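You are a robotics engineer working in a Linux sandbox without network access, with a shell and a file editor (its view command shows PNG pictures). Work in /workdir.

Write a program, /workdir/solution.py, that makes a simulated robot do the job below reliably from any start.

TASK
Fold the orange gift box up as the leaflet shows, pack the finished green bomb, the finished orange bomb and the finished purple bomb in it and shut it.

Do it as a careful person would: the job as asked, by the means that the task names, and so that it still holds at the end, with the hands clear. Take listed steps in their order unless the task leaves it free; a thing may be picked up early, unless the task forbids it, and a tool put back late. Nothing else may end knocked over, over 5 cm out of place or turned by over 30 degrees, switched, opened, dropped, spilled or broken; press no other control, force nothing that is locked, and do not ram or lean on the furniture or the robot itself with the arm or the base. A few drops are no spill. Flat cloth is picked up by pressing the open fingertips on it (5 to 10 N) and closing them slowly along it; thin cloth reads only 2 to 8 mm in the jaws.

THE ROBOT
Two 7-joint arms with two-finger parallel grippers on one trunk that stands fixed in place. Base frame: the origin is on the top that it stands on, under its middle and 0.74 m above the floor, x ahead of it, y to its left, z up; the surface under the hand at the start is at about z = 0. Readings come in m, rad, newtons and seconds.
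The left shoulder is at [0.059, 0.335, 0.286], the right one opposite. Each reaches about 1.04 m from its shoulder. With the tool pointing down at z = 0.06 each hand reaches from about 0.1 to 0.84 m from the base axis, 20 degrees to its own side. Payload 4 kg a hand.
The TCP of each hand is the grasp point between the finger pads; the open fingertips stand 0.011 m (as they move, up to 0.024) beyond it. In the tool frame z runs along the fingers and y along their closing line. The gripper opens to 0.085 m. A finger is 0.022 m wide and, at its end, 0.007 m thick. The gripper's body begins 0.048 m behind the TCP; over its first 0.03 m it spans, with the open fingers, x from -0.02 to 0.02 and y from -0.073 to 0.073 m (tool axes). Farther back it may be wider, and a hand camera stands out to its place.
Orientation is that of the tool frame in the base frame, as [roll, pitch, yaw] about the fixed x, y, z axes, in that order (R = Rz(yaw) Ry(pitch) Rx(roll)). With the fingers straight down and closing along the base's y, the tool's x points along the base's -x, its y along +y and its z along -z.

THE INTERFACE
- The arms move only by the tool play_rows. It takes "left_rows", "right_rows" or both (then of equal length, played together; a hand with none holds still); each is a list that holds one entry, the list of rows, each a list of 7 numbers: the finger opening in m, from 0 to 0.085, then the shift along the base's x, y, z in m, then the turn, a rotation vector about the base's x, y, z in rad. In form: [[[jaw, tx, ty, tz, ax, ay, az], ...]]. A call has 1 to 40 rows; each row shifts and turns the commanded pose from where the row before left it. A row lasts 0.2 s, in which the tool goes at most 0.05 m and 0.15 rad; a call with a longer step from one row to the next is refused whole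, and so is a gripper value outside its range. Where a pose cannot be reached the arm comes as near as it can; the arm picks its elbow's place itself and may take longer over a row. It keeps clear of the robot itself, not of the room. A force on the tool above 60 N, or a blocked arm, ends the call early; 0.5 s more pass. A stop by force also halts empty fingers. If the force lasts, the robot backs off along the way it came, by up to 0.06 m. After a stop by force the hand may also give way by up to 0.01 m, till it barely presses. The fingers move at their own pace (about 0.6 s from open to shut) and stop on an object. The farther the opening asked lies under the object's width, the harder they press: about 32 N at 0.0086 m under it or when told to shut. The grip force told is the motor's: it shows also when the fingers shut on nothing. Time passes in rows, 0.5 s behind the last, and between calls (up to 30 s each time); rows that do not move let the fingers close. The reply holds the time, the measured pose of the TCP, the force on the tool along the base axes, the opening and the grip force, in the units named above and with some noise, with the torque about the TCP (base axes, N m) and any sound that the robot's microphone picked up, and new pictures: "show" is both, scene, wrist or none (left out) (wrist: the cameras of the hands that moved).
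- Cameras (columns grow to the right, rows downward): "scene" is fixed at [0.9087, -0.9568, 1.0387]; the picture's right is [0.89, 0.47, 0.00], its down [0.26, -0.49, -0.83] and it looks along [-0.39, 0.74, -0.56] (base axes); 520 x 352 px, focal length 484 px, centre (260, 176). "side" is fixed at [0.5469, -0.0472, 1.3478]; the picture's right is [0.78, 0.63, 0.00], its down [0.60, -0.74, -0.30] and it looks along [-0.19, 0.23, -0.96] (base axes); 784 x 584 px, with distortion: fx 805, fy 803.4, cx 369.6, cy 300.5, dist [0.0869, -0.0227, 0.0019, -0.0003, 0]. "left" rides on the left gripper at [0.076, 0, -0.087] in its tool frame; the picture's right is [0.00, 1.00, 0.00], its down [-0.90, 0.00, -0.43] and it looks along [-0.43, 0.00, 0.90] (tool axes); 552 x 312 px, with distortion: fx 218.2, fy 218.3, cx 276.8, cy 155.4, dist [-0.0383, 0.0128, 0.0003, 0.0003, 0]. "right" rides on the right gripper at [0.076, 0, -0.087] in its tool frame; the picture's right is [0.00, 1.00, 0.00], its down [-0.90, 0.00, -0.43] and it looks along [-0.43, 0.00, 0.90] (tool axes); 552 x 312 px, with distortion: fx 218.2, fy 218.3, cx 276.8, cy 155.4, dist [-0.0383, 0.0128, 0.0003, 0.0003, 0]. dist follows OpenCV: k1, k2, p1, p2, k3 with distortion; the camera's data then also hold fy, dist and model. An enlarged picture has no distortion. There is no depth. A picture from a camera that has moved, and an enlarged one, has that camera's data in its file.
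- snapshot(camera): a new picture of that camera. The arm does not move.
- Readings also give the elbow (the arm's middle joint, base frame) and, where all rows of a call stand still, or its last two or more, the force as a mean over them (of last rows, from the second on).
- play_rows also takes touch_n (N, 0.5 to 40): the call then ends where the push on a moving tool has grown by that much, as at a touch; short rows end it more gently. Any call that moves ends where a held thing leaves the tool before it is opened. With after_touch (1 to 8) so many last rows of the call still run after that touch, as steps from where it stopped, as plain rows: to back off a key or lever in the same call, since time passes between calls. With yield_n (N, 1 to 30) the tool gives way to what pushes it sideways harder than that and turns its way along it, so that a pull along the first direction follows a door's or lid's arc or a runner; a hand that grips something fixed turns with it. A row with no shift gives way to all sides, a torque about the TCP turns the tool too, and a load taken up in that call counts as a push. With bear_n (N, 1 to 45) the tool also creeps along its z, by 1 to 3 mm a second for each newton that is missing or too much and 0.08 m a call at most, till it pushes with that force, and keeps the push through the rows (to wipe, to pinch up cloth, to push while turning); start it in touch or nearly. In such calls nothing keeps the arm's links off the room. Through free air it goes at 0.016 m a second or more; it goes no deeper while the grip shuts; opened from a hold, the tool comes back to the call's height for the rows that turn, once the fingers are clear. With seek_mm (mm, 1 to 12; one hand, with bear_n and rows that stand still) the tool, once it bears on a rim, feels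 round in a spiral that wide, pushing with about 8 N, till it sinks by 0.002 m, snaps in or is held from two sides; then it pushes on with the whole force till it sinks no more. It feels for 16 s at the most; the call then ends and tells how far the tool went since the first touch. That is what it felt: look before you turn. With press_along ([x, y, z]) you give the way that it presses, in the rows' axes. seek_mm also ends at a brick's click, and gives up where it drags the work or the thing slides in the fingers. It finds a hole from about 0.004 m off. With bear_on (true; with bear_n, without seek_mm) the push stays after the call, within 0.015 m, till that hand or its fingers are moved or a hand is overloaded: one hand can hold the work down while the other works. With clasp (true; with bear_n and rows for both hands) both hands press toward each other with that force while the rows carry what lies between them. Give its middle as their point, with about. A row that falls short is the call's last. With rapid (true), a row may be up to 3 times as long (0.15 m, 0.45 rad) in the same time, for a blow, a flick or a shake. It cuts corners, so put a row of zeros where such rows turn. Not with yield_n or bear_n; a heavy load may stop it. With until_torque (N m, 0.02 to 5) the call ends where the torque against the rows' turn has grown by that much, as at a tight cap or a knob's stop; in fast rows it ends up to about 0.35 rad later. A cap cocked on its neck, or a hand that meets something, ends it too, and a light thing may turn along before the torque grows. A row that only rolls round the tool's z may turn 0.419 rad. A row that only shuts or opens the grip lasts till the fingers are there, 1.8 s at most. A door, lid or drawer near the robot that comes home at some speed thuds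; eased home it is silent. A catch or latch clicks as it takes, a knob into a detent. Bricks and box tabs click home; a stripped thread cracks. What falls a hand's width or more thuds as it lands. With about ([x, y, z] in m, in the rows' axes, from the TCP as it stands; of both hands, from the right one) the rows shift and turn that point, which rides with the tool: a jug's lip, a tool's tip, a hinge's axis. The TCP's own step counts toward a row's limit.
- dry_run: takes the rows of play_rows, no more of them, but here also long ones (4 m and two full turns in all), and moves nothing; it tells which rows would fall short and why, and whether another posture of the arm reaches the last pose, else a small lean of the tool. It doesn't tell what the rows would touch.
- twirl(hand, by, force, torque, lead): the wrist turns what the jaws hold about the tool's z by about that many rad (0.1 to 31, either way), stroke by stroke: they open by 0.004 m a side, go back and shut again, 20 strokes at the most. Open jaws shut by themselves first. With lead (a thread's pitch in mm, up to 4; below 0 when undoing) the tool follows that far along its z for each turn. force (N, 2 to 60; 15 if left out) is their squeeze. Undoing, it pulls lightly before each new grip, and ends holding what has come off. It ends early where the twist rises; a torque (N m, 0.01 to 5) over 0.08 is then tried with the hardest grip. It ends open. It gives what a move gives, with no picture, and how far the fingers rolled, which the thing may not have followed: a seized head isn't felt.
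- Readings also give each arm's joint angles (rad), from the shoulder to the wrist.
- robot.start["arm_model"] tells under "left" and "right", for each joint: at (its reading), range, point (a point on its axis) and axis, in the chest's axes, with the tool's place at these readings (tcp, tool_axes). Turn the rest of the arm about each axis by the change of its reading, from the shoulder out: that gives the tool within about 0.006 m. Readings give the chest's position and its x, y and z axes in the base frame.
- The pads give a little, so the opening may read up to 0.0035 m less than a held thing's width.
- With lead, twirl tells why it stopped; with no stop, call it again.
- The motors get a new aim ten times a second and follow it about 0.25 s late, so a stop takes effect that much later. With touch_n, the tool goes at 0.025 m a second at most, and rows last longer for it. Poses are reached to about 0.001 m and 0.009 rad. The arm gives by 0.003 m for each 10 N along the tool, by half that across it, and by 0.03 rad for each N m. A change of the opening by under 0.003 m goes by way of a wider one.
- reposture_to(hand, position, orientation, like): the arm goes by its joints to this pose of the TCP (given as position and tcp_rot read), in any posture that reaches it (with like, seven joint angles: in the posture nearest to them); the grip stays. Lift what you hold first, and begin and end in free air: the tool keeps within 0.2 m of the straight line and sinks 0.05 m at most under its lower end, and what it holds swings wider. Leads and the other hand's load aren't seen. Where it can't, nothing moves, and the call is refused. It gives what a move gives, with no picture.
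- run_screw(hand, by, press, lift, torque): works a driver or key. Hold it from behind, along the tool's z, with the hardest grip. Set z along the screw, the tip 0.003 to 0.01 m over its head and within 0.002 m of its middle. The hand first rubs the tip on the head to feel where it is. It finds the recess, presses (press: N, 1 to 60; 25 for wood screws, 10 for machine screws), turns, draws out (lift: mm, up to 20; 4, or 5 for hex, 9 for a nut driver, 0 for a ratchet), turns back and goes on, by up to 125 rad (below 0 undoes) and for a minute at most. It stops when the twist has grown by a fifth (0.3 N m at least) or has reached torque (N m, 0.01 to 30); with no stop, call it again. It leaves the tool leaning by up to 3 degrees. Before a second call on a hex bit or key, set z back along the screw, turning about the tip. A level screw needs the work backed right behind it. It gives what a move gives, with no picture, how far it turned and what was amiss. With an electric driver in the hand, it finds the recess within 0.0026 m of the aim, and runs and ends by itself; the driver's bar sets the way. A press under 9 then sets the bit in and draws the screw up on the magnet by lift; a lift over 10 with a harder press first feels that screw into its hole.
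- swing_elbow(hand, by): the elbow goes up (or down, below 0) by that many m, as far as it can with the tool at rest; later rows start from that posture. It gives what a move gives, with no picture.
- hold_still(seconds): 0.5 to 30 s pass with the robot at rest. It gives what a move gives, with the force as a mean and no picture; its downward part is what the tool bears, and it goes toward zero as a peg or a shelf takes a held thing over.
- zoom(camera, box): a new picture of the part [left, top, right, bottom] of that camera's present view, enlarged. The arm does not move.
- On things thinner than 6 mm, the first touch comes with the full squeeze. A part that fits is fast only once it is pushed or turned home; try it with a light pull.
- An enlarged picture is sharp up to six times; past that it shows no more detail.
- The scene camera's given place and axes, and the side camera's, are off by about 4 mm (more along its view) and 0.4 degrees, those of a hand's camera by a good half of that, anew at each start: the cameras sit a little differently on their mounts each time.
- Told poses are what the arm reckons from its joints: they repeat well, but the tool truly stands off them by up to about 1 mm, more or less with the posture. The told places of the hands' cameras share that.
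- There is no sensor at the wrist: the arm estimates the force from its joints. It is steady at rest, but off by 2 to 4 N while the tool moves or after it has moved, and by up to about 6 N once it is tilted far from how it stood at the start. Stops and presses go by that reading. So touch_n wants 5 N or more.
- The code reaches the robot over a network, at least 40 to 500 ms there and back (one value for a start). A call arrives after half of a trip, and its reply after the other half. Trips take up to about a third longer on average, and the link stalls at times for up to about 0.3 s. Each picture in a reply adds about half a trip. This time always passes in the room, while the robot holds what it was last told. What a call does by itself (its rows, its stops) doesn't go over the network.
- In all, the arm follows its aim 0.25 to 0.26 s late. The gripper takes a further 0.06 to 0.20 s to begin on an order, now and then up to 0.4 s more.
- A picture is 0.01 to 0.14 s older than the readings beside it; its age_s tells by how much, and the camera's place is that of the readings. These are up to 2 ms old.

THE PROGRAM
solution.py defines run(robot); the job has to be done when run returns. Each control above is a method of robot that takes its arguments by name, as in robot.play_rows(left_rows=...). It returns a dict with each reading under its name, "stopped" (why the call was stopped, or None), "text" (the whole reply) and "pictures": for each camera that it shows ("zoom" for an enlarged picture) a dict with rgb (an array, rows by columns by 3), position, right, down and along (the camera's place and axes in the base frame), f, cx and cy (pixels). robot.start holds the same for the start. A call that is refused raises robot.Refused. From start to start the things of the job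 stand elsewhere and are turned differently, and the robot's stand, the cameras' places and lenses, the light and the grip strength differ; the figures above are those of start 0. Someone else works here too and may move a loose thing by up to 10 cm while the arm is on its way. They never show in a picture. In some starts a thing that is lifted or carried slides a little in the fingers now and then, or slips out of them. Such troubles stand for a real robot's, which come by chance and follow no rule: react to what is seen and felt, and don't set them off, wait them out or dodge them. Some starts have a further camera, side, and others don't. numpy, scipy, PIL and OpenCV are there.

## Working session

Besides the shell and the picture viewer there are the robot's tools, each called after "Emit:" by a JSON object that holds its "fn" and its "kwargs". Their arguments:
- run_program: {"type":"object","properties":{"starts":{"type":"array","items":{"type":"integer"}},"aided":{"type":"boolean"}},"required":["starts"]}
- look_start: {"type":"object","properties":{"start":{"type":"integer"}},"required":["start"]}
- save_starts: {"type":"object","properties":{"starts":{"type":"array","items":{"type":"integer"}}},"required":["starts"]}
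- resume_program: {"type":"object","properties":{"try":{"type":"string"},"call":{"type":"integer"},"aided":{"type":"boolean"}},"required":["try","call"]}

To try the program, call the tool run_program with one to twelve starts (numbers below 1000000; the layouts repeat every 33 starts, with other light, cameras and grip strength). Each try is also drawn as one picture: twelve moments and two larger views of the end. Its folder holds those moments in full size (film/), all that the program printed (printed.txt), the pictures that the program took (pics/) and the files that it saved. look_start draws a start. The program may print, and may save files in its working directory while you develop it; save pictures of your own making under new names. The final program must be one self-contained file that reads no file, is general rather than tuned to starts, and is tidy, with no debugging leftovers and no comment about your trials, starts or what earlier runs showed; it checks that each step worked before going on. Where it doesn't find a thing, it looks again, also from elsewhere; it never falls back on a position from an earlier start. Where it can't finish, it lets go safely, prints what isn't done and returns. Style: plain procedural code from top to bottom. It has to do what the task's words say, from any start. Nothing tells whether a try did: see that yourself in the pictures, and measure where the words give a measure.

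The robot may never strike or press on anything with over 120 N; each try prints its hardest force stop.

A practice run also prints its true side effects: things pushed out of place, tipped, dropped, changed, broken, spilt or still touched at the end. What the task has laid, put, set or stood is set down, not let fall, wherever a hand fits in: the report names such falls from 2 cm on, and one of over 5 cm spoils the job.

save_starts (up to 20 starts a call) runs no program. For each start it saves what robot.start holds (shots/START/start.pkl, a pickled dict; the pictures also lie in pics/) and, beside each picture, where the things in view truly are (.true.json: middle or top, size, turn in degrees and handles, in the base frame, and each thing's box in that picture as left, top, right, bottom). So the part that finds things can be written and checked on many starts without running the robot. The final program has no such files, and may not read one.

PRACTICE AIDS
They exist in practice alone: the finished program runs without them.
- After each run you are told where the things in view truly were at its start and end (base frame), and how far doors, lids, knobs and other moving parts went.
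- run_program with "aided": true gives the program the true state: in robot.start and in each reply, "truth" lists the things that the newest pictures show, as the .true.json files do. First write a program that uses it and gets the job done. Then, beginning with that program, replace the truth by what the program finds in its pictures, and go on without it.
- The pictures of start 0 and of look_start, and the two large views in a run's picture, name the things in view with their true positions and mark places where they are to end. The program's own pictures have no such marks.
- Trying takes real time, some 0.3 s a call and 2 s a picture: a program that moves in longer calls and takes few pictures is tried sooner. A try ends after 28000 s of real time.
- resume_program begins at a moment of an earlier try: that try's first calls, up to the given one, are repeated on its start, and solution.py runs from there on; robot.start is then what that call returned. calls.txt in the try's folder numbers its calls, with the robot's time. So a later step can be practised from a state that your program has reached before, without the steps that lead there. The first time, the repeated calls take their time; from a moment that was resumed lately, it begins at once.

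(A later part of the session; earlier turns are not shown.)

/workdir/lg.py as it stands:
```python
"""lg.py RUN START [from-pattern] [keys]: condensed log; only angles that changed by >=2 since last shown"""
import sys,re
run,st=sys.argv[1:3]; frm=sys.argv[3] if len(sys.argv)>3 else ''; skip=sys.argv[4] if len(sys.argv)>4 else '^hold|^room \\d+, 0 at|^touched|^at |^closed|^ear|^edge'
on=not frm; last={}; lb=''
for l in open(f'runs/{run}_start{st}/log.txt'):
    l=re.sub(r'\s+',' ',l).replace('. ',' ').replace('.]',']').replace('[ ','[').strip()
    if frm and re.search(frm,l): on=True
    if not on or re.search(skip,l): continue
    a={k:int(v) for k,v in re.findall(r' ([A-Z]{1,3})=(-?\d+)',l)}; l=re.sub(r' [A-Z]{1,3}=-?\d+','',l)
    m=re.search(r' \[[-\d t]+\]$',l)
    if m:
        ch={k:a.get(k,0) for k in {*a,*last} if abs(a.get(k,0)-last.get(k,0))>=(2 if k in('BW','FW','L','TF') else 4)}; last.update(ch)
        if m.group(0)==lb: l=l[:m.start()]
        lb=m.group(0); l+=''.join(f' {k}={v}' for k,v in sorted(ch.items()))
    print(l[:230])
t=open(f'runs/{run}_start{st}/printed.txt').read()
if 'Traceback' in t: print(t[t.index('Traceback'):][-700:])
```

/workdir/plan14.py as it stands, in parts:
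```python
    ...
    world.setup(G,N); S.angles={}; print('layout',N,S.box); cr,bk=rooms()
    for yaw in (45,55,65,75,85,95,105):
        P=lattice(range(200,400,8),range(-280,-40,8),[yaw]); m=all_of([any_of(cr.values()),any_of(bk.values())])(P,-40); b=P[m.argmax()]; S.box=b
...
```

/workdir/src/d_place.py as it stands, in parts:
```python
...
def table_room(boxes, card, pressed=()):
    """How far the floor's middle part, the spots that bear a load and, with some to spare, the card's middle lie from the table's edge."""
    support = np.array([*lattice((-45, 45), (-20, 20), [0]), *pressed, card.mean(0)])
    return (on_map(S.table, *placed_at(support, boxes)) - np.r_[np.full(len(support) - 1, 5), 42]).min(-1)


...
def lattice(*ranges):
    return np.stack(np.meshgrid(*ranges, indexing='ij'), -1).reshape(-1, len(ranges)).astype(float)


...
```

```bash
cd /workdir; cat mk.sh; ./mk.sh watch.py; (V=1 python3 mock2.py 14 28 > o1.txt 2>&1 &  V=1 python3 mock2.py 25 29 > o2.txt 2>&1; wait); cat o1.txt o2.txt
```

```text
#!/bin/bash
# development build: sources + dev helpers + experiment
cat src/[a-y]_*.py src/dev.py "$@" > solution.py; python3 -m py_compile solution.py
==== layout 14 The box is folded, packed and shut.
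  room -28, 4 at [ 260 -222 49.5] p [ 246.8 -225.2 49.4] creas-fron
  room -1, 3 at [ 255 -228 49.5]  creas-back
  room -1, -3 at [ 247.5 -225 49.5]  (back wall (175, 38, 30) -1 [1, -1]) stand-wall
  room 4, 26 at [ 230 -194 89.5]  stand-wall
  room -7, 25 at [230 177 78] cc turni-ears
  room -205, 25 at [267.5 58 115 ] c turni-ears creas-side rolli-side
  room -130, 25 at [ 272.5 -128 89.5] c creas-side rolli-side turni-wing
  room -68, 25 at [ 280 -129 78] c turni-wing creas-the
  room -79, 24 at [317.5 46 126.5] c (grip green left 0 -3) packi-gree (grip orange left 0 -3) packi-oran (grip purple left 0 37) packi-purp bendi-lid shutt-the
  cpu 49 clock 974 
  ! reach lift_edge<crease_front_wall (-1, 'r', array([ 316., -336.,   20.]))
==== layout 28 The box is folded, packed and shut.
  room -61, 24 at [ 255 -75 -156.5] p [ 135.8 -161 81.5]p [ 198.3 -203.9 48.7]p [ 133 -126.1 80 ]p [ 194.8 -163.1 53.5]p [ 220.7 -189 45.1]p [ 165.6 -114.7 81.1]p [ 231.9 -163.9 46.4]p [177.5 -91 88.3]p [ 240.3 -119.2 58.9]p [191 -66 81.1]p [210.3 8 95.7]p [213.7 25.3 100.7]p [264 70.1 128.6] (TOUCH -16)p [209.6 20.9 107.6]p [266.9 63.1 137.3]p [335.4 17.2 138.7]p [371.5 2.1 157.1]p [327.8 -58.4 185.2]p [231.4 -62.5 203 ] creas-fron
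  room 6, 15 at [ 245 -77 -161]  creas-back (back wall (215, 25, 30) 1 [-1, -1]) stand-wall
  room 6, 28 at [ 192.5 -114 -153.5] p [245.3 -88.1 194.5] stand-wall
  room -64, 25 at [ 255 -142 97.5] c turni-ears
  room -190, 24 at [ 252.5 -180 62 ] c turni-ears
  room 8, 26 at [ 250 -174 89.5] c creas-side rolli-side
  room -51, 24 at [337.5 -83 95 ] c creas-side rolli-side turni-wing
  room -44, 28 at [337.5 -83 85 ] c turni-wing creas-the
  room -75, 25 at [375 -38 102] c (grip green left 10 2) packi-gree (grip orange left 0 2) packi-oran (grip purple left 0 12) packi-purp bendi-lid shutt-the
  cpu 67 clock 1352 
  ! reach travel<make_room (-31, 'r', array([111.,  97., 240.])) 
  ! reach lift_edge<crease_front_wall (-12, 'r', array([121.,  84., 211.])) 
  ! reach crease_front_wall<held (-31, 'r', array([111.,  97., 240.])) 
  ! reach crease_back_wall<held (-31, 'r', array([111.,  97., 240.])) 
  ! reach travel<stand_back_wall (-31, 'r', array([111.,  97., 300.])) 
  ! reach travel<fold_back_wall (-31, 'r', array([111.,  97., 240.])) 
  ! reach travel<park (-31, 'r', array([111.,  97., 300.])) 
  ! reach fold_front_wall<held (-8, 'r', array([215., 118., 240.]))
==== layout 25 Trouble in standing the back wall up: there is no room for the next step
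Trouble in standing the back wall up: there is no room for the next step
Trouble in standing the back wall up: there is no room for the next step
Trouble in standing the back wall up: there is no room for the next step
Not done: standing the back wall up and all that follows it.
  room -42, 3 at [ 252.5 -229 47.5] p [145.7 -37.1 80.1]p [159.7 18.4 94.5]p [165.8 -26.4 79.7]p [173.6 69.8 102.9]p [197.2 77.4 114.3]p [176 56.4 100.2]p [188 -39 76.8]p [ 184.6 -155.6 78 ]p [ 184.7 -162.1 80.8]p [ 202.6 -172.4 73.8]p [ 237.7 -214.5 54 ]p [ 247.9 -226 49.5] creas-fron
  room -3, 1 at [ 255 -223 49]  creas-back
  room -3, 18 at [ 212.5 -117 -158 ] p [ 243.5 -231.3 53.7]p [ 234.9 -241.4 59.6]p [ 231.5 -245.7 60.4] (FAILED standing the back wall up: there is no room for the next step) stand-wall
  room -46, 18 at [ 212.5 -117 -158 ]  (FAILED standing the back wall up: there is no room for the next step) stand-wall
  room -46, 18 at [ 212.5 -117 -158 ]  (FAILED standing the back wall up: there is no room for the next step) stand-wall
  room -46, 18 at [ 212.5 -117 -158 ]  (FAILED standing the back wall up: there is no room for the next step) stand-wall
  cpu 42 clock 409
==== layout 29 The box is folded, packed and shut.
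  room -24, 9 at [ 320 -160 49] p [ 266.1 -160 58.4]p [ 240 -121.2 78.6]p [ 296.8 -163.5 49.5]p [ 269.5 -133.7 69.5]p [ 233.4 -121.1 81.9]p [ 307.5 -171.8 48.1] creas-fron
  room 4, 9 at [ 317.5 -160 52 ]  creas-back
  room 4, 5 at [ 292.5 -183 58 ]  (back wall (175, 38, 30) -1 [1, -1]) stand-wall
  room 3, 30 at [ 272.5 -129 85 ] p [ 262 -121 83.9] stand-wall
  room -37, 25 at [ 270 -148 95] c turni-ears
  room -166, 24 at [242.5 -12 -25 ] cc turni-ears creas-side rolli-side
  room -177, 24 at [350 -51 90.5] c creas-side rolli-side turni-wing
  room 2, 25 at [355 -51 88] c turni-wing creas-the
  room -70, 22 at [370 -52 103.5] c (grip green left 10 -6) packi-gree (grip orange left 0 -6) packi-oran (grip purple left 0 13) packi-purp bendi-lid shutt-the
  cpu 51 clock 1135 
  ! hit travel<make_room (-7, 'l', array([161., 181., 240.])) 
  ! hit hold_down<hold_floor (-7, 'l', array([161., 181., 300.])) 
  ! hit let_go<held (-7, 'l', array([161., 181., 240.])) 
  ! hit travel<carry (-7, 'l', array([161., 181., 300.]))
```

```bash
cd /workdir
python3 - <<'EOF'
def sub(f,a,b,n=1):
    s=open(f).read(); assert s.count(a)>=1,(f,a); open(f,'w').write(s.replace(a,b) if n==0 else s.replace(a,b,n))
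sub('src/d_place.py',"[*lattice((-45, 45), (-20, 20), [0]), *pressed","[[0, 10, 0], *pressed")
EOF
sed -i 's/for yaw in (45,55,65,75,85,95,105)/for yaw in (45,50,55,60,65,75)/' plan14.py; python3 plan14.py 14 25 > o1.txt & python3 plan14.py 28 29 > o2.txt; wait; cat o1.txt o2.txt
```

```text
layout 14 [ 204. -101.   58.]
[ 256. -232.   45.] -2 (-1, 1) tabl=35 card=-2 arm_=107 ball=115 arm_=4 ball=78 arms=131 | ((215, 25, 30), -1, 1, -1) tabl=-1 card=7 arm_=95 ball=57 arm_=71 ball=38 arms=15
[ 272. -224.   50.] 9 (-1, 1) tabl=29 card=13 arm_=97 ball=121 arm_=19 ball=103 arms=143 | ((215, 38, -45), -1, 1, -1) tabl=9 card=14 arm_=91 ball=10 arm_=81 ball=38 arms=55
[ 280. -216.   55.] 10 (-1, 1) tabl=29 card=31 arm_=86 ball=121 arm_=30 ball=120 arms=154 | ((175, 38, 30), -1, 1, -1) tabl=18 card=11 arm_=118 ball=10 arm_=83 ball=35 arms=48
[ 288. -216.   60.] 10 (-1, 1) tabl=23 card=46 arm_=76 ball=122 arm_=40 ball=133 arms=163 | ((215, 38, -45), -1, 1, -1) tabl=23 card=10 arm_=71 ball=11 arm_=75 ball=19 arms=66
[ 304. -200.   65.] 10 (-1, 1) tabl=23 card=31 arm_=68 ball=132 arm_=54 ball=157 arms=164 | ((215, 38, -45), -1, 1, -1) tabl=23 card=14 arm_=48 ball=10 arm_=75 ball=15 arms=67
[ 336. -184.   75.] 5 (-1, 1) tabl=9 card=8 arm_=54 ball=143 arm_=81 ball=179 arms=164 | ((215, 38, -45), -1, 1, -1) tabl=9 card=8 arm_=9 ball=10 arm_=70 ball=5 arms=65
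layout 25 [168. -54.  68.]
[ 248. -232.   45.] -6 (-1, 1) tabl=35 card=-6 arm_=104 ball=109 arm_=-1 ball=70 arms=131 | ((215, 25, 30), -1, 1, -1) tabl=-1 card=1 arm_=101 ball=63 arm_=66 ball=38 arms=18
[ 264. -224.   50.] 6 (-1, 1) tabl=29 card=11 arm_=95 ball=115 arm_=15 ball=95 arms=143 | ((215, 25, 30), -1, 1, -1) tabl=6 card=7 arm_=121 ball=39 arm_=76 ball=38 arms=33
[ 288. -216.   55.] 12 (-1, 1) tabl=18 card=18 arm_=89 ball=127 arm_=34 ball=127 arms=154 | ((215, 25, 30), -1, 1, -1) tabl=12 card=18 arm_=135 ball=20 arm_=87 ball=38 arms=44
[ 296. -224.   60.] 6 (-1, 1) tabl=6 card=11 arm_=79 ball=122 arm_=44 ball=139 arms=163 | ((175, 38, 30), -1, 1, -1) tabl=6 card=7 arm_=130 ball=43 arm_=72 ball=24 arms=64
[ 304. -216.   65.] -1 (-1, 1) tabl=6 card=-1 arm_=68 ball=127 arm_=53 ball=152 arms=169 | ((175, 38, 30), -1, 1, -1) tabl=6 card=0 arm_=151 ball=23 arm_=69 ball=10 arms=78
[ 312. -208.   75.] -10 (-1, 1) tabl=4 card=-1 arm_=47 ball=124 arm_=67 ball=170 arms=167 | ((175, 38, 30), -1, 1, -1) tabl=4 card=-7 arm_=187 ball=-10 arm_=49 ball=-4 arms=91
layout 28 [ 175. -195.   59.]
[ 336. -120.   45.] 7 (-1, 1) tabl=57 card=40 arm_=121 ball=127 arm_=51 ball=191 arms=131 | ((215, 38, 0), -1, 1, -1) tabl=12 card=14 arm_=121 ball=48 arm_=109 ball=69 arms=7
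[ 352. -120.   50.] 17 (-1, 1) tabl=46 card=29 arm_=115 ball=127 arm_=66 ball=211 arms=143 | ((215, 38, 0), -1, 1, -1) tabl=18 card=18 arm_=137 ball=35 arm_=109 ball=69 arms=17
[ 344. -144.   55.] 22 (-1, 1) tabl=35 card=27 arm_=101 ball=138 arm_=66 ball=201 arms=153 | ((215, 38, 0), -1, 1, -1) tabl=26 card=22 arm_=166 ball=28 arm_=108 ball=76 arms=43
[ 336. -160.   60.] 27 (-1, 1) tabl=29 card=36 arm_=88 ball=136 arm_=67 ball=194 arms=156 | ((175, 38, 30), -1, 1, -1) tabl=29 card=27 arm_=116 ball=76 arm_=100 ball=50 arms=32
[ 344. -152.   65.] 29 (-1, 1) tabl=29 card=31 arm_=79 ball=139 arm_=77 ball=208 arms=155 | ((175, 38, 30), -1, 1, -1) tabl=29 card=30 arm_=133 ball=48 arm_=92 ball=40 arms=46
[ 344. -168.   75.] 15 (-1, 1) tabl=15 card=45 arm_=57 ball=147 arm_=86 ball=213 arms=160 | ((215, 25, 30), -1, 1, -1) tabl=15 card=33 arm_=158 ball=16 arm_=73 ball=16 arms=56
layout 29 [ 231. -112.   67.]
[ 336. -120.   45.] 7 (-1, 1) tabl=57 card=23 arm_=121 ball=94 arm_=51 ball=191 arms=131 | ((215, 38, 0), -1, 1, -1) tabl=12 card=14 arm_=121 ball=25 arm_=109 ball=65 arms=7
[ 352. -120.   50.] 15 (-1, 1) tabl=46 card=15 arm_=115 ball=94 arm_=66 ball=211 arms=143 | ((215, 38, 0), -1, 1, -1) tabl=18 card=18 arm_=137 ball=15 arm_=109 ball=69 arms=17
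[ 320. -176.   55.] 21 (-1, 1) tabl=29 card=23 arm_=96 ball=132 arm_=52 ball=168 arms=154 | ((215, 25, 30), -1, 1, -1) tabl=23 card=21 arm_=128 ball=46 arm_=106 ball=50 arms=25
[ 312. -192.   60.] 23 (-1, 1) tabl=23 card=33 arm_=82 ball=130 arm_=53 ball=163 arms=162 | ((175, 38, 30), -1, 1, -1) tabl=23 card=23 arm_=127 ball=65 arm_=92 ball=38 arms=51
[ 320. -184.   65.] 23 (-1, 1) tabl=23 card=27 arm_=73 ball=134 arm_=63 ball=176 arms=161 | ((175, 38, 30), -1, 1, -1) tabl=23 card=23 arm_=144 ball=36 arm_=83 ball=37 arms=65
[ 344. -176.   75.] 9 (-1, 1) tabl=9 card=11 arm_=56 ball=150 arm_=85 ball=210 arms=162 | ((175, 38, 30), -1, 1, -1) tabl=9 card=11 arm_=174 ball=10 arm_=75 ball=14 arms=84
```

```bash
cd /workdir; python3 lg.py 064 162 'carried to .210 183' '^closed|^touched|^lifted|^hold|^edge' | head -42 | cut -c1-190; cat src/c_track.py
```

```text
carried to [210 183 89] r [-31 -51 200] F[0 -0 0] g30 [211 182 89] BW=86 FW=90 LBE=92 LFE=92 RBE=89 RFE=90 RIW=84 ROW=90 RWT=95 TF=-4
#114 look 0.97 t=1406 err[-2.5 0.6 0.2]
#116 look 0.98 t=1411 err[-1.8 -0.2 -0 ]
#117 look 0.94 t=1421 err[-1.7 0.5 -0.1]
#119 look 0.96 t=1465 err[-1.9 -0.6 -0 ] O-=13/13 T-=2/6 I-=2/1
== creasing a side flap [210 182 89] LOW=13 LWT=6
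#121 look 0.98 t=1468 err[-1.7 -0.6 -0 ]
#122 look 0.97 t=1478 err[-1.6 0.5 0 ]
rolled r [-99 -11 32] F[0 0 0] g20 LIW=62 LOW=90 LWT=100
down r [-102 -11 33] F[-2 2 19] g16 [210 181 89] LIW=82 LWT=86
SOUND heard: click
down r [-105 -11 21] F[-6 1 17] g8 LIW=97
pressed r [-100 -11 70] F[0 0 10] g0 LIW=90 LWT=90
#124 look 0.84 t=1523 err[-2.5 -0.2 -0.6] O-=57/90 T-=112/90 I-=0/89
== rolling a side wall [210 180 89]
room 8, 13 at [210 183 89]
#126 look 0.84 t=1527 err[-2.6 -0.1 -0.6]
#127 look 0.92 t=1536 err[-2.5 1 -0.4]
rolled r [-100 -12 31] F[-1 -1 -1] g19 [210 179 89]
down r [-105 -12 32] F[-8 2 22] g8
down r [-106 -12 22] F[-8 3 22] g8
down r [-106 -12 13] F[-9 2 23] g8
pressed r [-101 -12 70] F[1 1 10] g0
#129 look 0.87 t=1581 err[-2.3 0 -0.6] O-=56/90 T-=110/90 I-=5/90
== rolling a side wall [210 180 89]
room 9, 13 at [210 183 89]
#131 look 0.85 t=1585 err[-2.3 0.4 -0.5]
#132 look 0.89 t=1595 err[-2.1 1.6 -0.5]
#134 look 0.84 t=1613 err[-2.2 0 0.3]/90/89
room 7, 13 at [210 183 89] [209 179 88] BW=89
#136 look 0.84 t=1616 err[-2.3 0.1 0.3]
#137 look 0.87 t=1626 err[-1.8 1.2 0.2]
rolled r [-100 -13 32] F[1 -1 1] g19 [209 178 88]
down r [-106 -13 32] F[-6 3 21] g8
down r [-106 -13 22] F[-6 2 22] g8
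down r [-106 -13 13] F[-7 2 22] g8
pressed r [-102 -12 70] F[1 2 11] g0 LIW=86
#139 look 0.99 t=1671 err[-2.7 -0.5 0.3] O-=93/90 T-=109/93 I-=74/86
== rolling a side wall
room 7, 13 at [210 183 89]
#141 look 0.99 t=1674 err[-2.7 -0.3 0.3]
#142 look 1.00 t=1684 err[-2.4 1.2 0.1]


# ---------------------------------------------------------------- pictures

def project(view, points):
    """Pixel columns, rows and depths of points in the base frame."""
    local = (points - view.place) @ view.axes
    depth = np.maximum(local[..., 2], 15)
    return view.cx + view.f * local[..., 0] / depth, view.cy + view.f * local[..., 1] / depth, depth


def pixel(image, u, v, outside=0):
    """The image's values at these places."""
    u, v = np.rint(u).astype(int), np.rint(v).astype(int)
    inside = (u >= 0) & (u < image.shape[1]) & (v >= 0) & (v < image.shape[0])
    return np.where(inside, image[v * inside, u * inside], outside)


def aim_camera(view, mount):
    """Correct the camera's told pose by a shift and a turn in its own axes."""
    place, axes = view.told
    view.place, view.axes = place + axes @ mount[:3], axes @ turn(*mount[3:])


def robot_balls(hand):
    """Balls (x, y, z, radius) that cover what a hand's camera may see of the robot."""
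    def link(a, b, radius):
        return np.linspace([*a, radius], [*b, radius], 12)

    tcp, axes, gap = measured(other(hand))
    balls = np.concatenate([HAND_BALLS, [[0, side * gap / 2, z, 24] for side in (1, -1) for z in (15, 40)]])
    parts = [np.c_[tcp + (balls[:, :3] * [1, 1, -1] + [0, 0, 24]) @ axes.T, balls[:, 3]], link([0, 0, 20], [0, 0, 500], 35)]
    for name in HANDS:
        parts += [link(SHOULDER[name] * [1, 1, 0.1], SHOULDER[name], 55), link(SHOULDER[name], 1000 * np.array(S.last[name + '_elbow']), 55)]
    return np.concatenate(parts)


def unhidden(view):
    """The pixels that the robot does not hide."""
    v, u = np.indices(view.rgb.shape[:2])
    aside = abs(u - view.cx) - 1.9 * measured(view.hand)[2] / 2
    free = (v < 180 + 0.6 * np.maximum(aside - 35, 0)) & (v < 286)
    if holds_bomb(view.hand):
        free &= np.hypot(u - view.cx, v - 205) > 62
    else:
        free |= (aside < -12) & (v < 286)
    free, balls = (free & (view.rgb.sum(-1) > 0)).astype(np.uint8), robot_balls(view.hand)
    for u, v, depth, radius in zip(*project(view, balls[:, :3]), balls[:, 3]):
        if depth > 60:
            cv2.circle(free, (int(u), int(v)), int(view.f * (radius + 8) / depth), 0, -1)
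    return cv2.erode(free, np.ones((3, 3), np.uint8)) > 0


def read_colours(view):
    """Measure the picture's colours against the bare table's and tell card (1) from what is surely no card (-1)."""
    v, u = np.indices(view.free.shape)
    rays = np.stack([u - view.cx, v - view.cy, 0 * u + view.f], -1) @ view.axes.T
    spots = view.place - rays * view.place[2] / np.minimum(rays[..., 2:], -1)
    view.over_table = on_map(S.table, spots[..., 0], spots[..., 1]) > 5
    colours = view.rgb[view.over_table & view.free]
    if len(colours) < 500:
        raise Failed('the table is not in view')
    blueness = colours[:, 2] / (colours[:, 0] + 20)
    view.colour = cv2.GaussianBlur(view.rgb / np.median(colours[blueness >= np.quantile(blueness, 0.6)], 0), (0, 0), 0.6) + 0.01
    red, green, blue = np.moveaxis(view.colour, -1, 0)
    card = (green < 0.68 * red) & (blue < 0.47 * red) & (red > 0.3)
    clear = ((green > 0.74 * red) | (blue > 0.6 * red)) & (red > 0.35)
    view.card = (card.astype(np.float32) - clear) * view.free
    standing = np.clip((0.475 - green / red) / 0.05, -1, 1) * (view.card > 0)  # card that stands upright shows a deeper orange
    view.evidence = np.float32(np.dstack([np.where(view.over_table, view.card, np.minimum(view.card, 0)), 0.6 * standing * view.over_table]))
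    view.chroma, view.shade = (red - blue) / (red + blue + 0.1), np.log(red)


def take_view(hand):
    """A new picture of a hand's camera, without distortion."""
    shot = dbg_snap(S.robot.snapshot(camera=hand))['pictures'][hand]
    dbg_shot(hand, shot)
    lens = np.array([[shot['f'], 0, shot['cx']], [0, shot.get('fy', shot['f']), shot['cy']], [0, 0, 1]])
    even = np.array([[shot['f'], 0, shot['cx']], [0, shot['f'], shot['cy']], [0, 0, 1]])
    view = SimpleNamespace(hand=hand, f=shot['f'], cx=shot['cx'], cy=shot['cy'],
                           told=(1000 * np.array(shot['position']), np.array([shot['right'], shot['down'], shot['along']]).T),
                           rgb=cv2.undistort(np.float32(shot['rgb']), lens, np.array(shot.get('dist', np.zeros(5))), None, even))
    aim_camera(view, S.mounts[hand])
    view.free = unhidden(view)
    read_colours(view)
    return view


# ---------------------------------------------------------------- following the box

NAMES = list(PANELS)
MOVED_BY = np.array([[hangs_on(panel, crease) for crease in NAMES] for panel in NAMES])


def make_rims():
    """Points along the panels' outlines (panel, place, direction, way out), and each panel's sides as half planes."""
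    rims, sides = [], []
    for index, name in enumerate(NAMES):
        outline = np.array([[x, y, 0.] for x, y in PANELS[name][3]])
        points, directions = along_outline(outline, 9)
        outward = np.cross(directions, [0, 0, 1])
        outward *= np.sign(((points - outline.mean(0)) * outward).sum(1))[:, None]
        rims.append(np.c_[np.full(len(points), index), points, directions, outward])
        sides.append(np.resize(np.unique(np.c_[outward[:, :2], (points * outward).sum(1)].round(3), axis=0), (8, 3)))
    rims = np.concatenate(rims)
    return rims[:, 0].astype(int), rims[:, 1:4], rims[:, 4:7], rims[:, 7:], np.array(sides)


RIM_PANEL, RIM_POINT, RIM_ALONG, RIM_OUT, PANEL_SIDES = make_rims()


def posed(box, angles):
    """The panels' axes and shifts in the base frame."""
    axes, shifts = frames(angles)
    return turn(z=box[2]) @ axes, to_world(shifts, box)


def first_hit(view, pose, points):
    """How far behind each point its ray from the camera first meets the card."""
    axes, shifts = pose
    start = np.einsum('kj,kji->ki', view.place - shifts, axes)[:, None]
    rays = (points - view.place) @ axes
    share = -start[..., 2] / (rays[..., 2] + 1e-9)
    spots = start[..., :2] + share[..., None] * rays[..., :2]
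    met = (spots @ PANEL_SIDES[..., :2].transpose(0, 2, 1) < PANEL_SIDES[:, None, :, 2] + 0.5).all(-1) & (share > 0)
    return (np.where(met, share, np.inf).min(0) - 1) * np.linalg.norm(points - view.place, axis=1)


def rims_seen(view, pose, which=slice(None)):
    """The rim points' places, their ways out across the line of sight, and how far behind them the next card is."""
    axes, shifts = pose[0][RIM_PANEL[which]], pose[1][RIM_PANEL[which]]
    points, along, outward = (np.einsum('nij,nj->ni', axes, part[which]) for part in (RIM_POINT, RIM_ALONG, RIM_OUT))
    across = np.cross(points + shifts - view.place, along)
    across *= np.sign((across * outward).sum(1, keepdims=True)) / (np.linalg.norm(across, axis=1, keepdims=True) + 1e-9)
    points += shifts + HALF_CARD * axes[..., 2] * np.sign((across * axes[..., 2]).sum(1, keepdims=True))
    return points, across, np.minimum(first_hit(view, pose, points + 1.5 * across), first_hit(view, pose, points + 6 * across))


def across_picture(view, points, across):
    """Where points lie in the picture, the direction of `across` there, and the pixels that a millimetre along it makes."""
    u, v, _ = project(view, points)
    normal = (across @ view.axes)[:, :2]
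    length = np.linalg.norm(normal, axis=1)
    return u, v, normal / length[:, None], view.f / ((points - view.place) @ view.axes[:, 2] * length)


def measure_outline(view, pose, reach):
    """Measure, in pixels, how far the card's edges lie from the model's: by colour against the table, else by shading.

    Returns the rim points found, their places, ways out, pixels a mm and distances, and how many of the outline's points were met and sought."""
    points, across, behind = rims_seen(view, pose)
    u, v, normal, scale = across_picture(view, points, across)
    offsets = np.arange(-reach - 3, reach + 3.1, 0.5)
    us, vs = np.float32(u[:, None] + offsets * normal[:, :1]), np.float32(v[:, None] + offsets * normal[:, 1:])
    chroma, shade = (cv2.remap(image, us, vs, cv2.INTER_LINEAR) for image in (view.chroma, view.shade))
    card, free = pixel(view.card, us, vs), pixel(view.free, us, vs, False)
    inside = (card[:, :-12] > 0) & free[:, 6:-6] & free[:, 12:]
    against_table = inside & (card[:, 12:] < 0) & np.isinf(behind)[:, None]
    shaded = ~against_table.any(1, keepdims=True) & (reach < 6)
    step = np.where(shaded, abs(shade[:, 4:-8] - shade[:, 8:-4]) / 2, chroma[:, 4:-8] - chroma[:, 8:-4])
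    edges = np.where(shaded, inside, against_table)
    best = np.clip((step * edges / (1 + (offsets[6:-6] / reach) ** 2)).argmax(1), 1, step.shape[1] - 2)
    before, peak, after = (step[np.arange(len(best)), best + shift] for shift in (-1, 0, 1))
    distance = offsets[6 + best] + 0.5 * np.clip((before - after) / np.minimum(2 * (before - 2 * peak + after), -1e-6), -1, 1)
    shown = (behind > 8) & (scale > 0) & free[:, len(offsets) // 2]
    found = shown & edges[np.arange(len(best)), best] & (peak > 0.08)
    sought = shown & np.isinf(behind) & pixel(view.over_table, u, v, False)
    return np.flatnonzero(found), points[found], across[found], scale[found], distance[found], (found & sought & (abs(distance) < 1.5)).sum(), sought.sum()


def refine(views, box, angles, play_of, mount_play=(0.5, 0.05)):
    """Fit the box's pose, the creases (each within its play) and the cameras' mounts to the card's outline in the views.

    Returns these and the share of the outline that was met."""
    start = np.array([*box, *(angles.get(name, 0) for name in NAMES), *S.mounts['left'], *S.mounts['right']], float)
    stiffness = 1 / np.array([50, 50, 20, *(play_of[name] for name in NAMES), *np.tile(np.repeat(mount_play, 3), 2)]) ** 2
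    state, mount_at = start.copy(), {'left': slice(-12, -6), 'right': slice(-6, None)}
    hinges, hinge_axes = (np.array([[*PANELS[name][part], 0.] for name in NAMES]) for part in (1, 2))
    for reach in (12, 12, 8, 8, 5, 5, 3, 3, 3):
        pose = posed(state[:3], dict(zip(NAMES, state[3:])))
        hinge, hinge_axis = np.einsum('kij,kj->ki', pose[0], hinges) + pose[1], np.einsum('kij,kj->ki', pose[0], hinge_axes)
        normal, pull, met, total = np.diag(stiffness), stiffness * (start - state), 0, 0
        for view in views:
            aim_camera(view, state[mount_at[view.hand]])
            rim, points, across, scale, distance, hits, sought = measure_outline(view, pose, reach)
            slope = np.zeros((len(rim), len(state)))
            slope[:, :2] = across[:, :2]
            slope[:, 2] = np.radians(np.cross(points - [*state[:2], 0], across)[:, 2])
            slope[:, 3:-12] = np.radians((np.cross(points[:, None] - hinge, across[:, None]) * hinge_axis).sum(-1)) * MOVED_BY[RIM_PANEL[rim]]
            slope[:, mount_at[view.hand]] = -np.c_[across @ view.axes, np.radians(np.cross(points - view.place, across) @ view.axes)]
            slope *= scale[:, None]
            weight = 1 / (1 + (3.5 * distance / reach) ** 2)
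            normal += (slope.T * weight) @ slope
            pull += (slope.T * weight) @ distance
            met, total = met + hits, total + sought
        state += np.linalg.solve(normal, pull)
    return state[:3], dict(zip(NAMES, state[3:])), {hand: state[mount_at[hand]] for hand in HANDS}, met / max(total, 1)


def drawn_card(view, pose):
    """The model as a picture: where there is card, and whether it stands (1) or lies (-1) there."""
    image = np.zeros(view.evidence.shape, np.float32)
    outlines = [(np.array(PANELS[name][3]) @ axes[:, :2].T + shift, axes[:, 2]) for name, axes, shift in zip(NAMES, *pose)]
    for outline, normal in sorted(outlines, key=lambda panel: panel[0][:, 2].mean()):
        u, v, _ = project(view, outline)
        upward = normal[2] * np.sign(normal @ (view.place - outline[0]))
        cv2.fillConvexPoly(image, np.int32(np.c_[u, v] * 8), (1, float(np.interp(upward, [0.3, 0.85], [1, -1]))), shift=3)
    return image


def near_card(view, pixels):
    return cv2.dilate(drawn_card(view, posed(S.box, S.angles))[..., 0], np.ones((2 * pixels + 1,) * 2, np.uint8)) > 0


def likeness(views, box, angles):
    """How well a shape agrees with the views."""
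    pose = posed(box, angles)
    return sum(np.vdot(view.evidence, drawn_card(view, pose)) for view in views)


def seek_box(views, box, angles, reach, swing, unsure=()):
    """A few poses near `box` in which the panels that do not hang on an unsure crease lie well on card."""
    def best_of(boxes, points):
        spots = np.stack(np.broadcast_arrays(*placed_at(points, boxes), points[:, 2]), -1)
        cover = sum(pixel(view.evidence[..., 0], *project(view, spots)[:2]).mean(-1) for view in views)
        return cover.max(), boxes[cover.argmax()]

    outlines = [outline for name, outline in folded(angles).items() if not any(hangs_on(name, crease) for crease in unsure if crease != 'floor')]
    inner, outer = (np.concatenate([share * along_outline(outline, spacing)[0] + (1 - share) * outline.mean(0) for outline in outlines])
                    for share, spacing in ((0.65, 45), (0.93, 28)))
    shifts, near = np.arange(-reach, reach + 1, 10 + reach / 50), np.arange(-16, 17, 4)
    covers, boxes = zip(*[best_of(box + lattice(shifts, shifts, [yaw]), inner) for yaw in np.arange(-swing, swing + 1, 6)])
    peaks = np.flatnonzero(covers == ndimage.maximum_filter1d(covers, 5))
    return [best_of(boxes[peak] + lattice(near, near, np.arange(-8, 9, 2)), outer)[1] for peak in sorted(peaks, key=lambda peak: -covers[peak])[:5]]


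def seek_creases(views, box, angles, hoped):
    """The angles of the creases in `hoped` that suit the views best, searched from where they were and from where they should be."""
    turns = [{name: 1} for name in hoped if name != 'floor']
    turns += [{name: 1, child: way} for name in hoped for child in hoped if PANELS[child][0] == name for way in [1 if name == 'floor' else -1]]

    def worth(shape):
        return likeness(views, box, shape) - 1.5 * sum(min(abs(shape[name] - hoped[name]), 40) for name in hoped)

    def climbed(angles):
        for steps in (np.arange(-120, 121, 6), np.arange(-18, 19, 3), np.arange(-4, 5)):
            for ways in turns:
                tries = [{**angles, **{name: angles[name] + way * step for name, way in ways.items()}} for step in sorted(steps, key=abs)]
                angles = max((shape for shape in tries if all(RANGES[name][0] <= shape[name] <= RANGES[name][1] for name in ways) or shape == angles),
                             key=worth)
        return angles

    return max(climbed({**angles, **hoped}), climbed(angles), key=worth) if hoped else angles


RANGES = {name: (-60, 125) if name[0] in ('ear', 'wing') or name in ('lid', 'tuck') else (0, 45 if name == 'floor' else 112) for name in NAMES}


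def follow(views, reach=130):
    """Find the box's pose anew, and the angles of the creases in S.hoped. Tells whether the outline then fits the pictures."""
    def fitted(box):
        fit = refine(views, box, seek_creases(views, box, angles, hoped), play_of)
        return refine(views, fit[0], seek_creases(views, fit[0], angles, {name: fit[1][name] for name in hoped}), play_of) if hoped else fit

    angles, hoped = {name: angle(name) for name in NAMES}, S.hoped
    play_of = {name: 15 if name in hoped else 0.01 if name == 'floor' else 2.5 for name in NAMES}
    fits = [fitted(S.box)]
    if fits[0][3] < 0.72:
        fits += [fitted(box) for box in seek_box(views, S.box, angles, reach, min(0.45 * reach, 180), hoped)[:3]]
    box, found, _, met = max(fits, key=lambda fit: fit[3])
    fitting = met > (0.58 if apart(box, S.box) < 250 else 0.8)
    if fitting:
        loose = ('front', 'back', 'lid') if found['back'] > 50 else ()
        S.box, S.angles, S.hoped = box, {name: np.clip(found[name], *RANGES[name]) if name in (*hoped, *loose) else angles[name] for name in NAMES}, {}
    dbg_seen('look', met, hoped)
    return fitting
```

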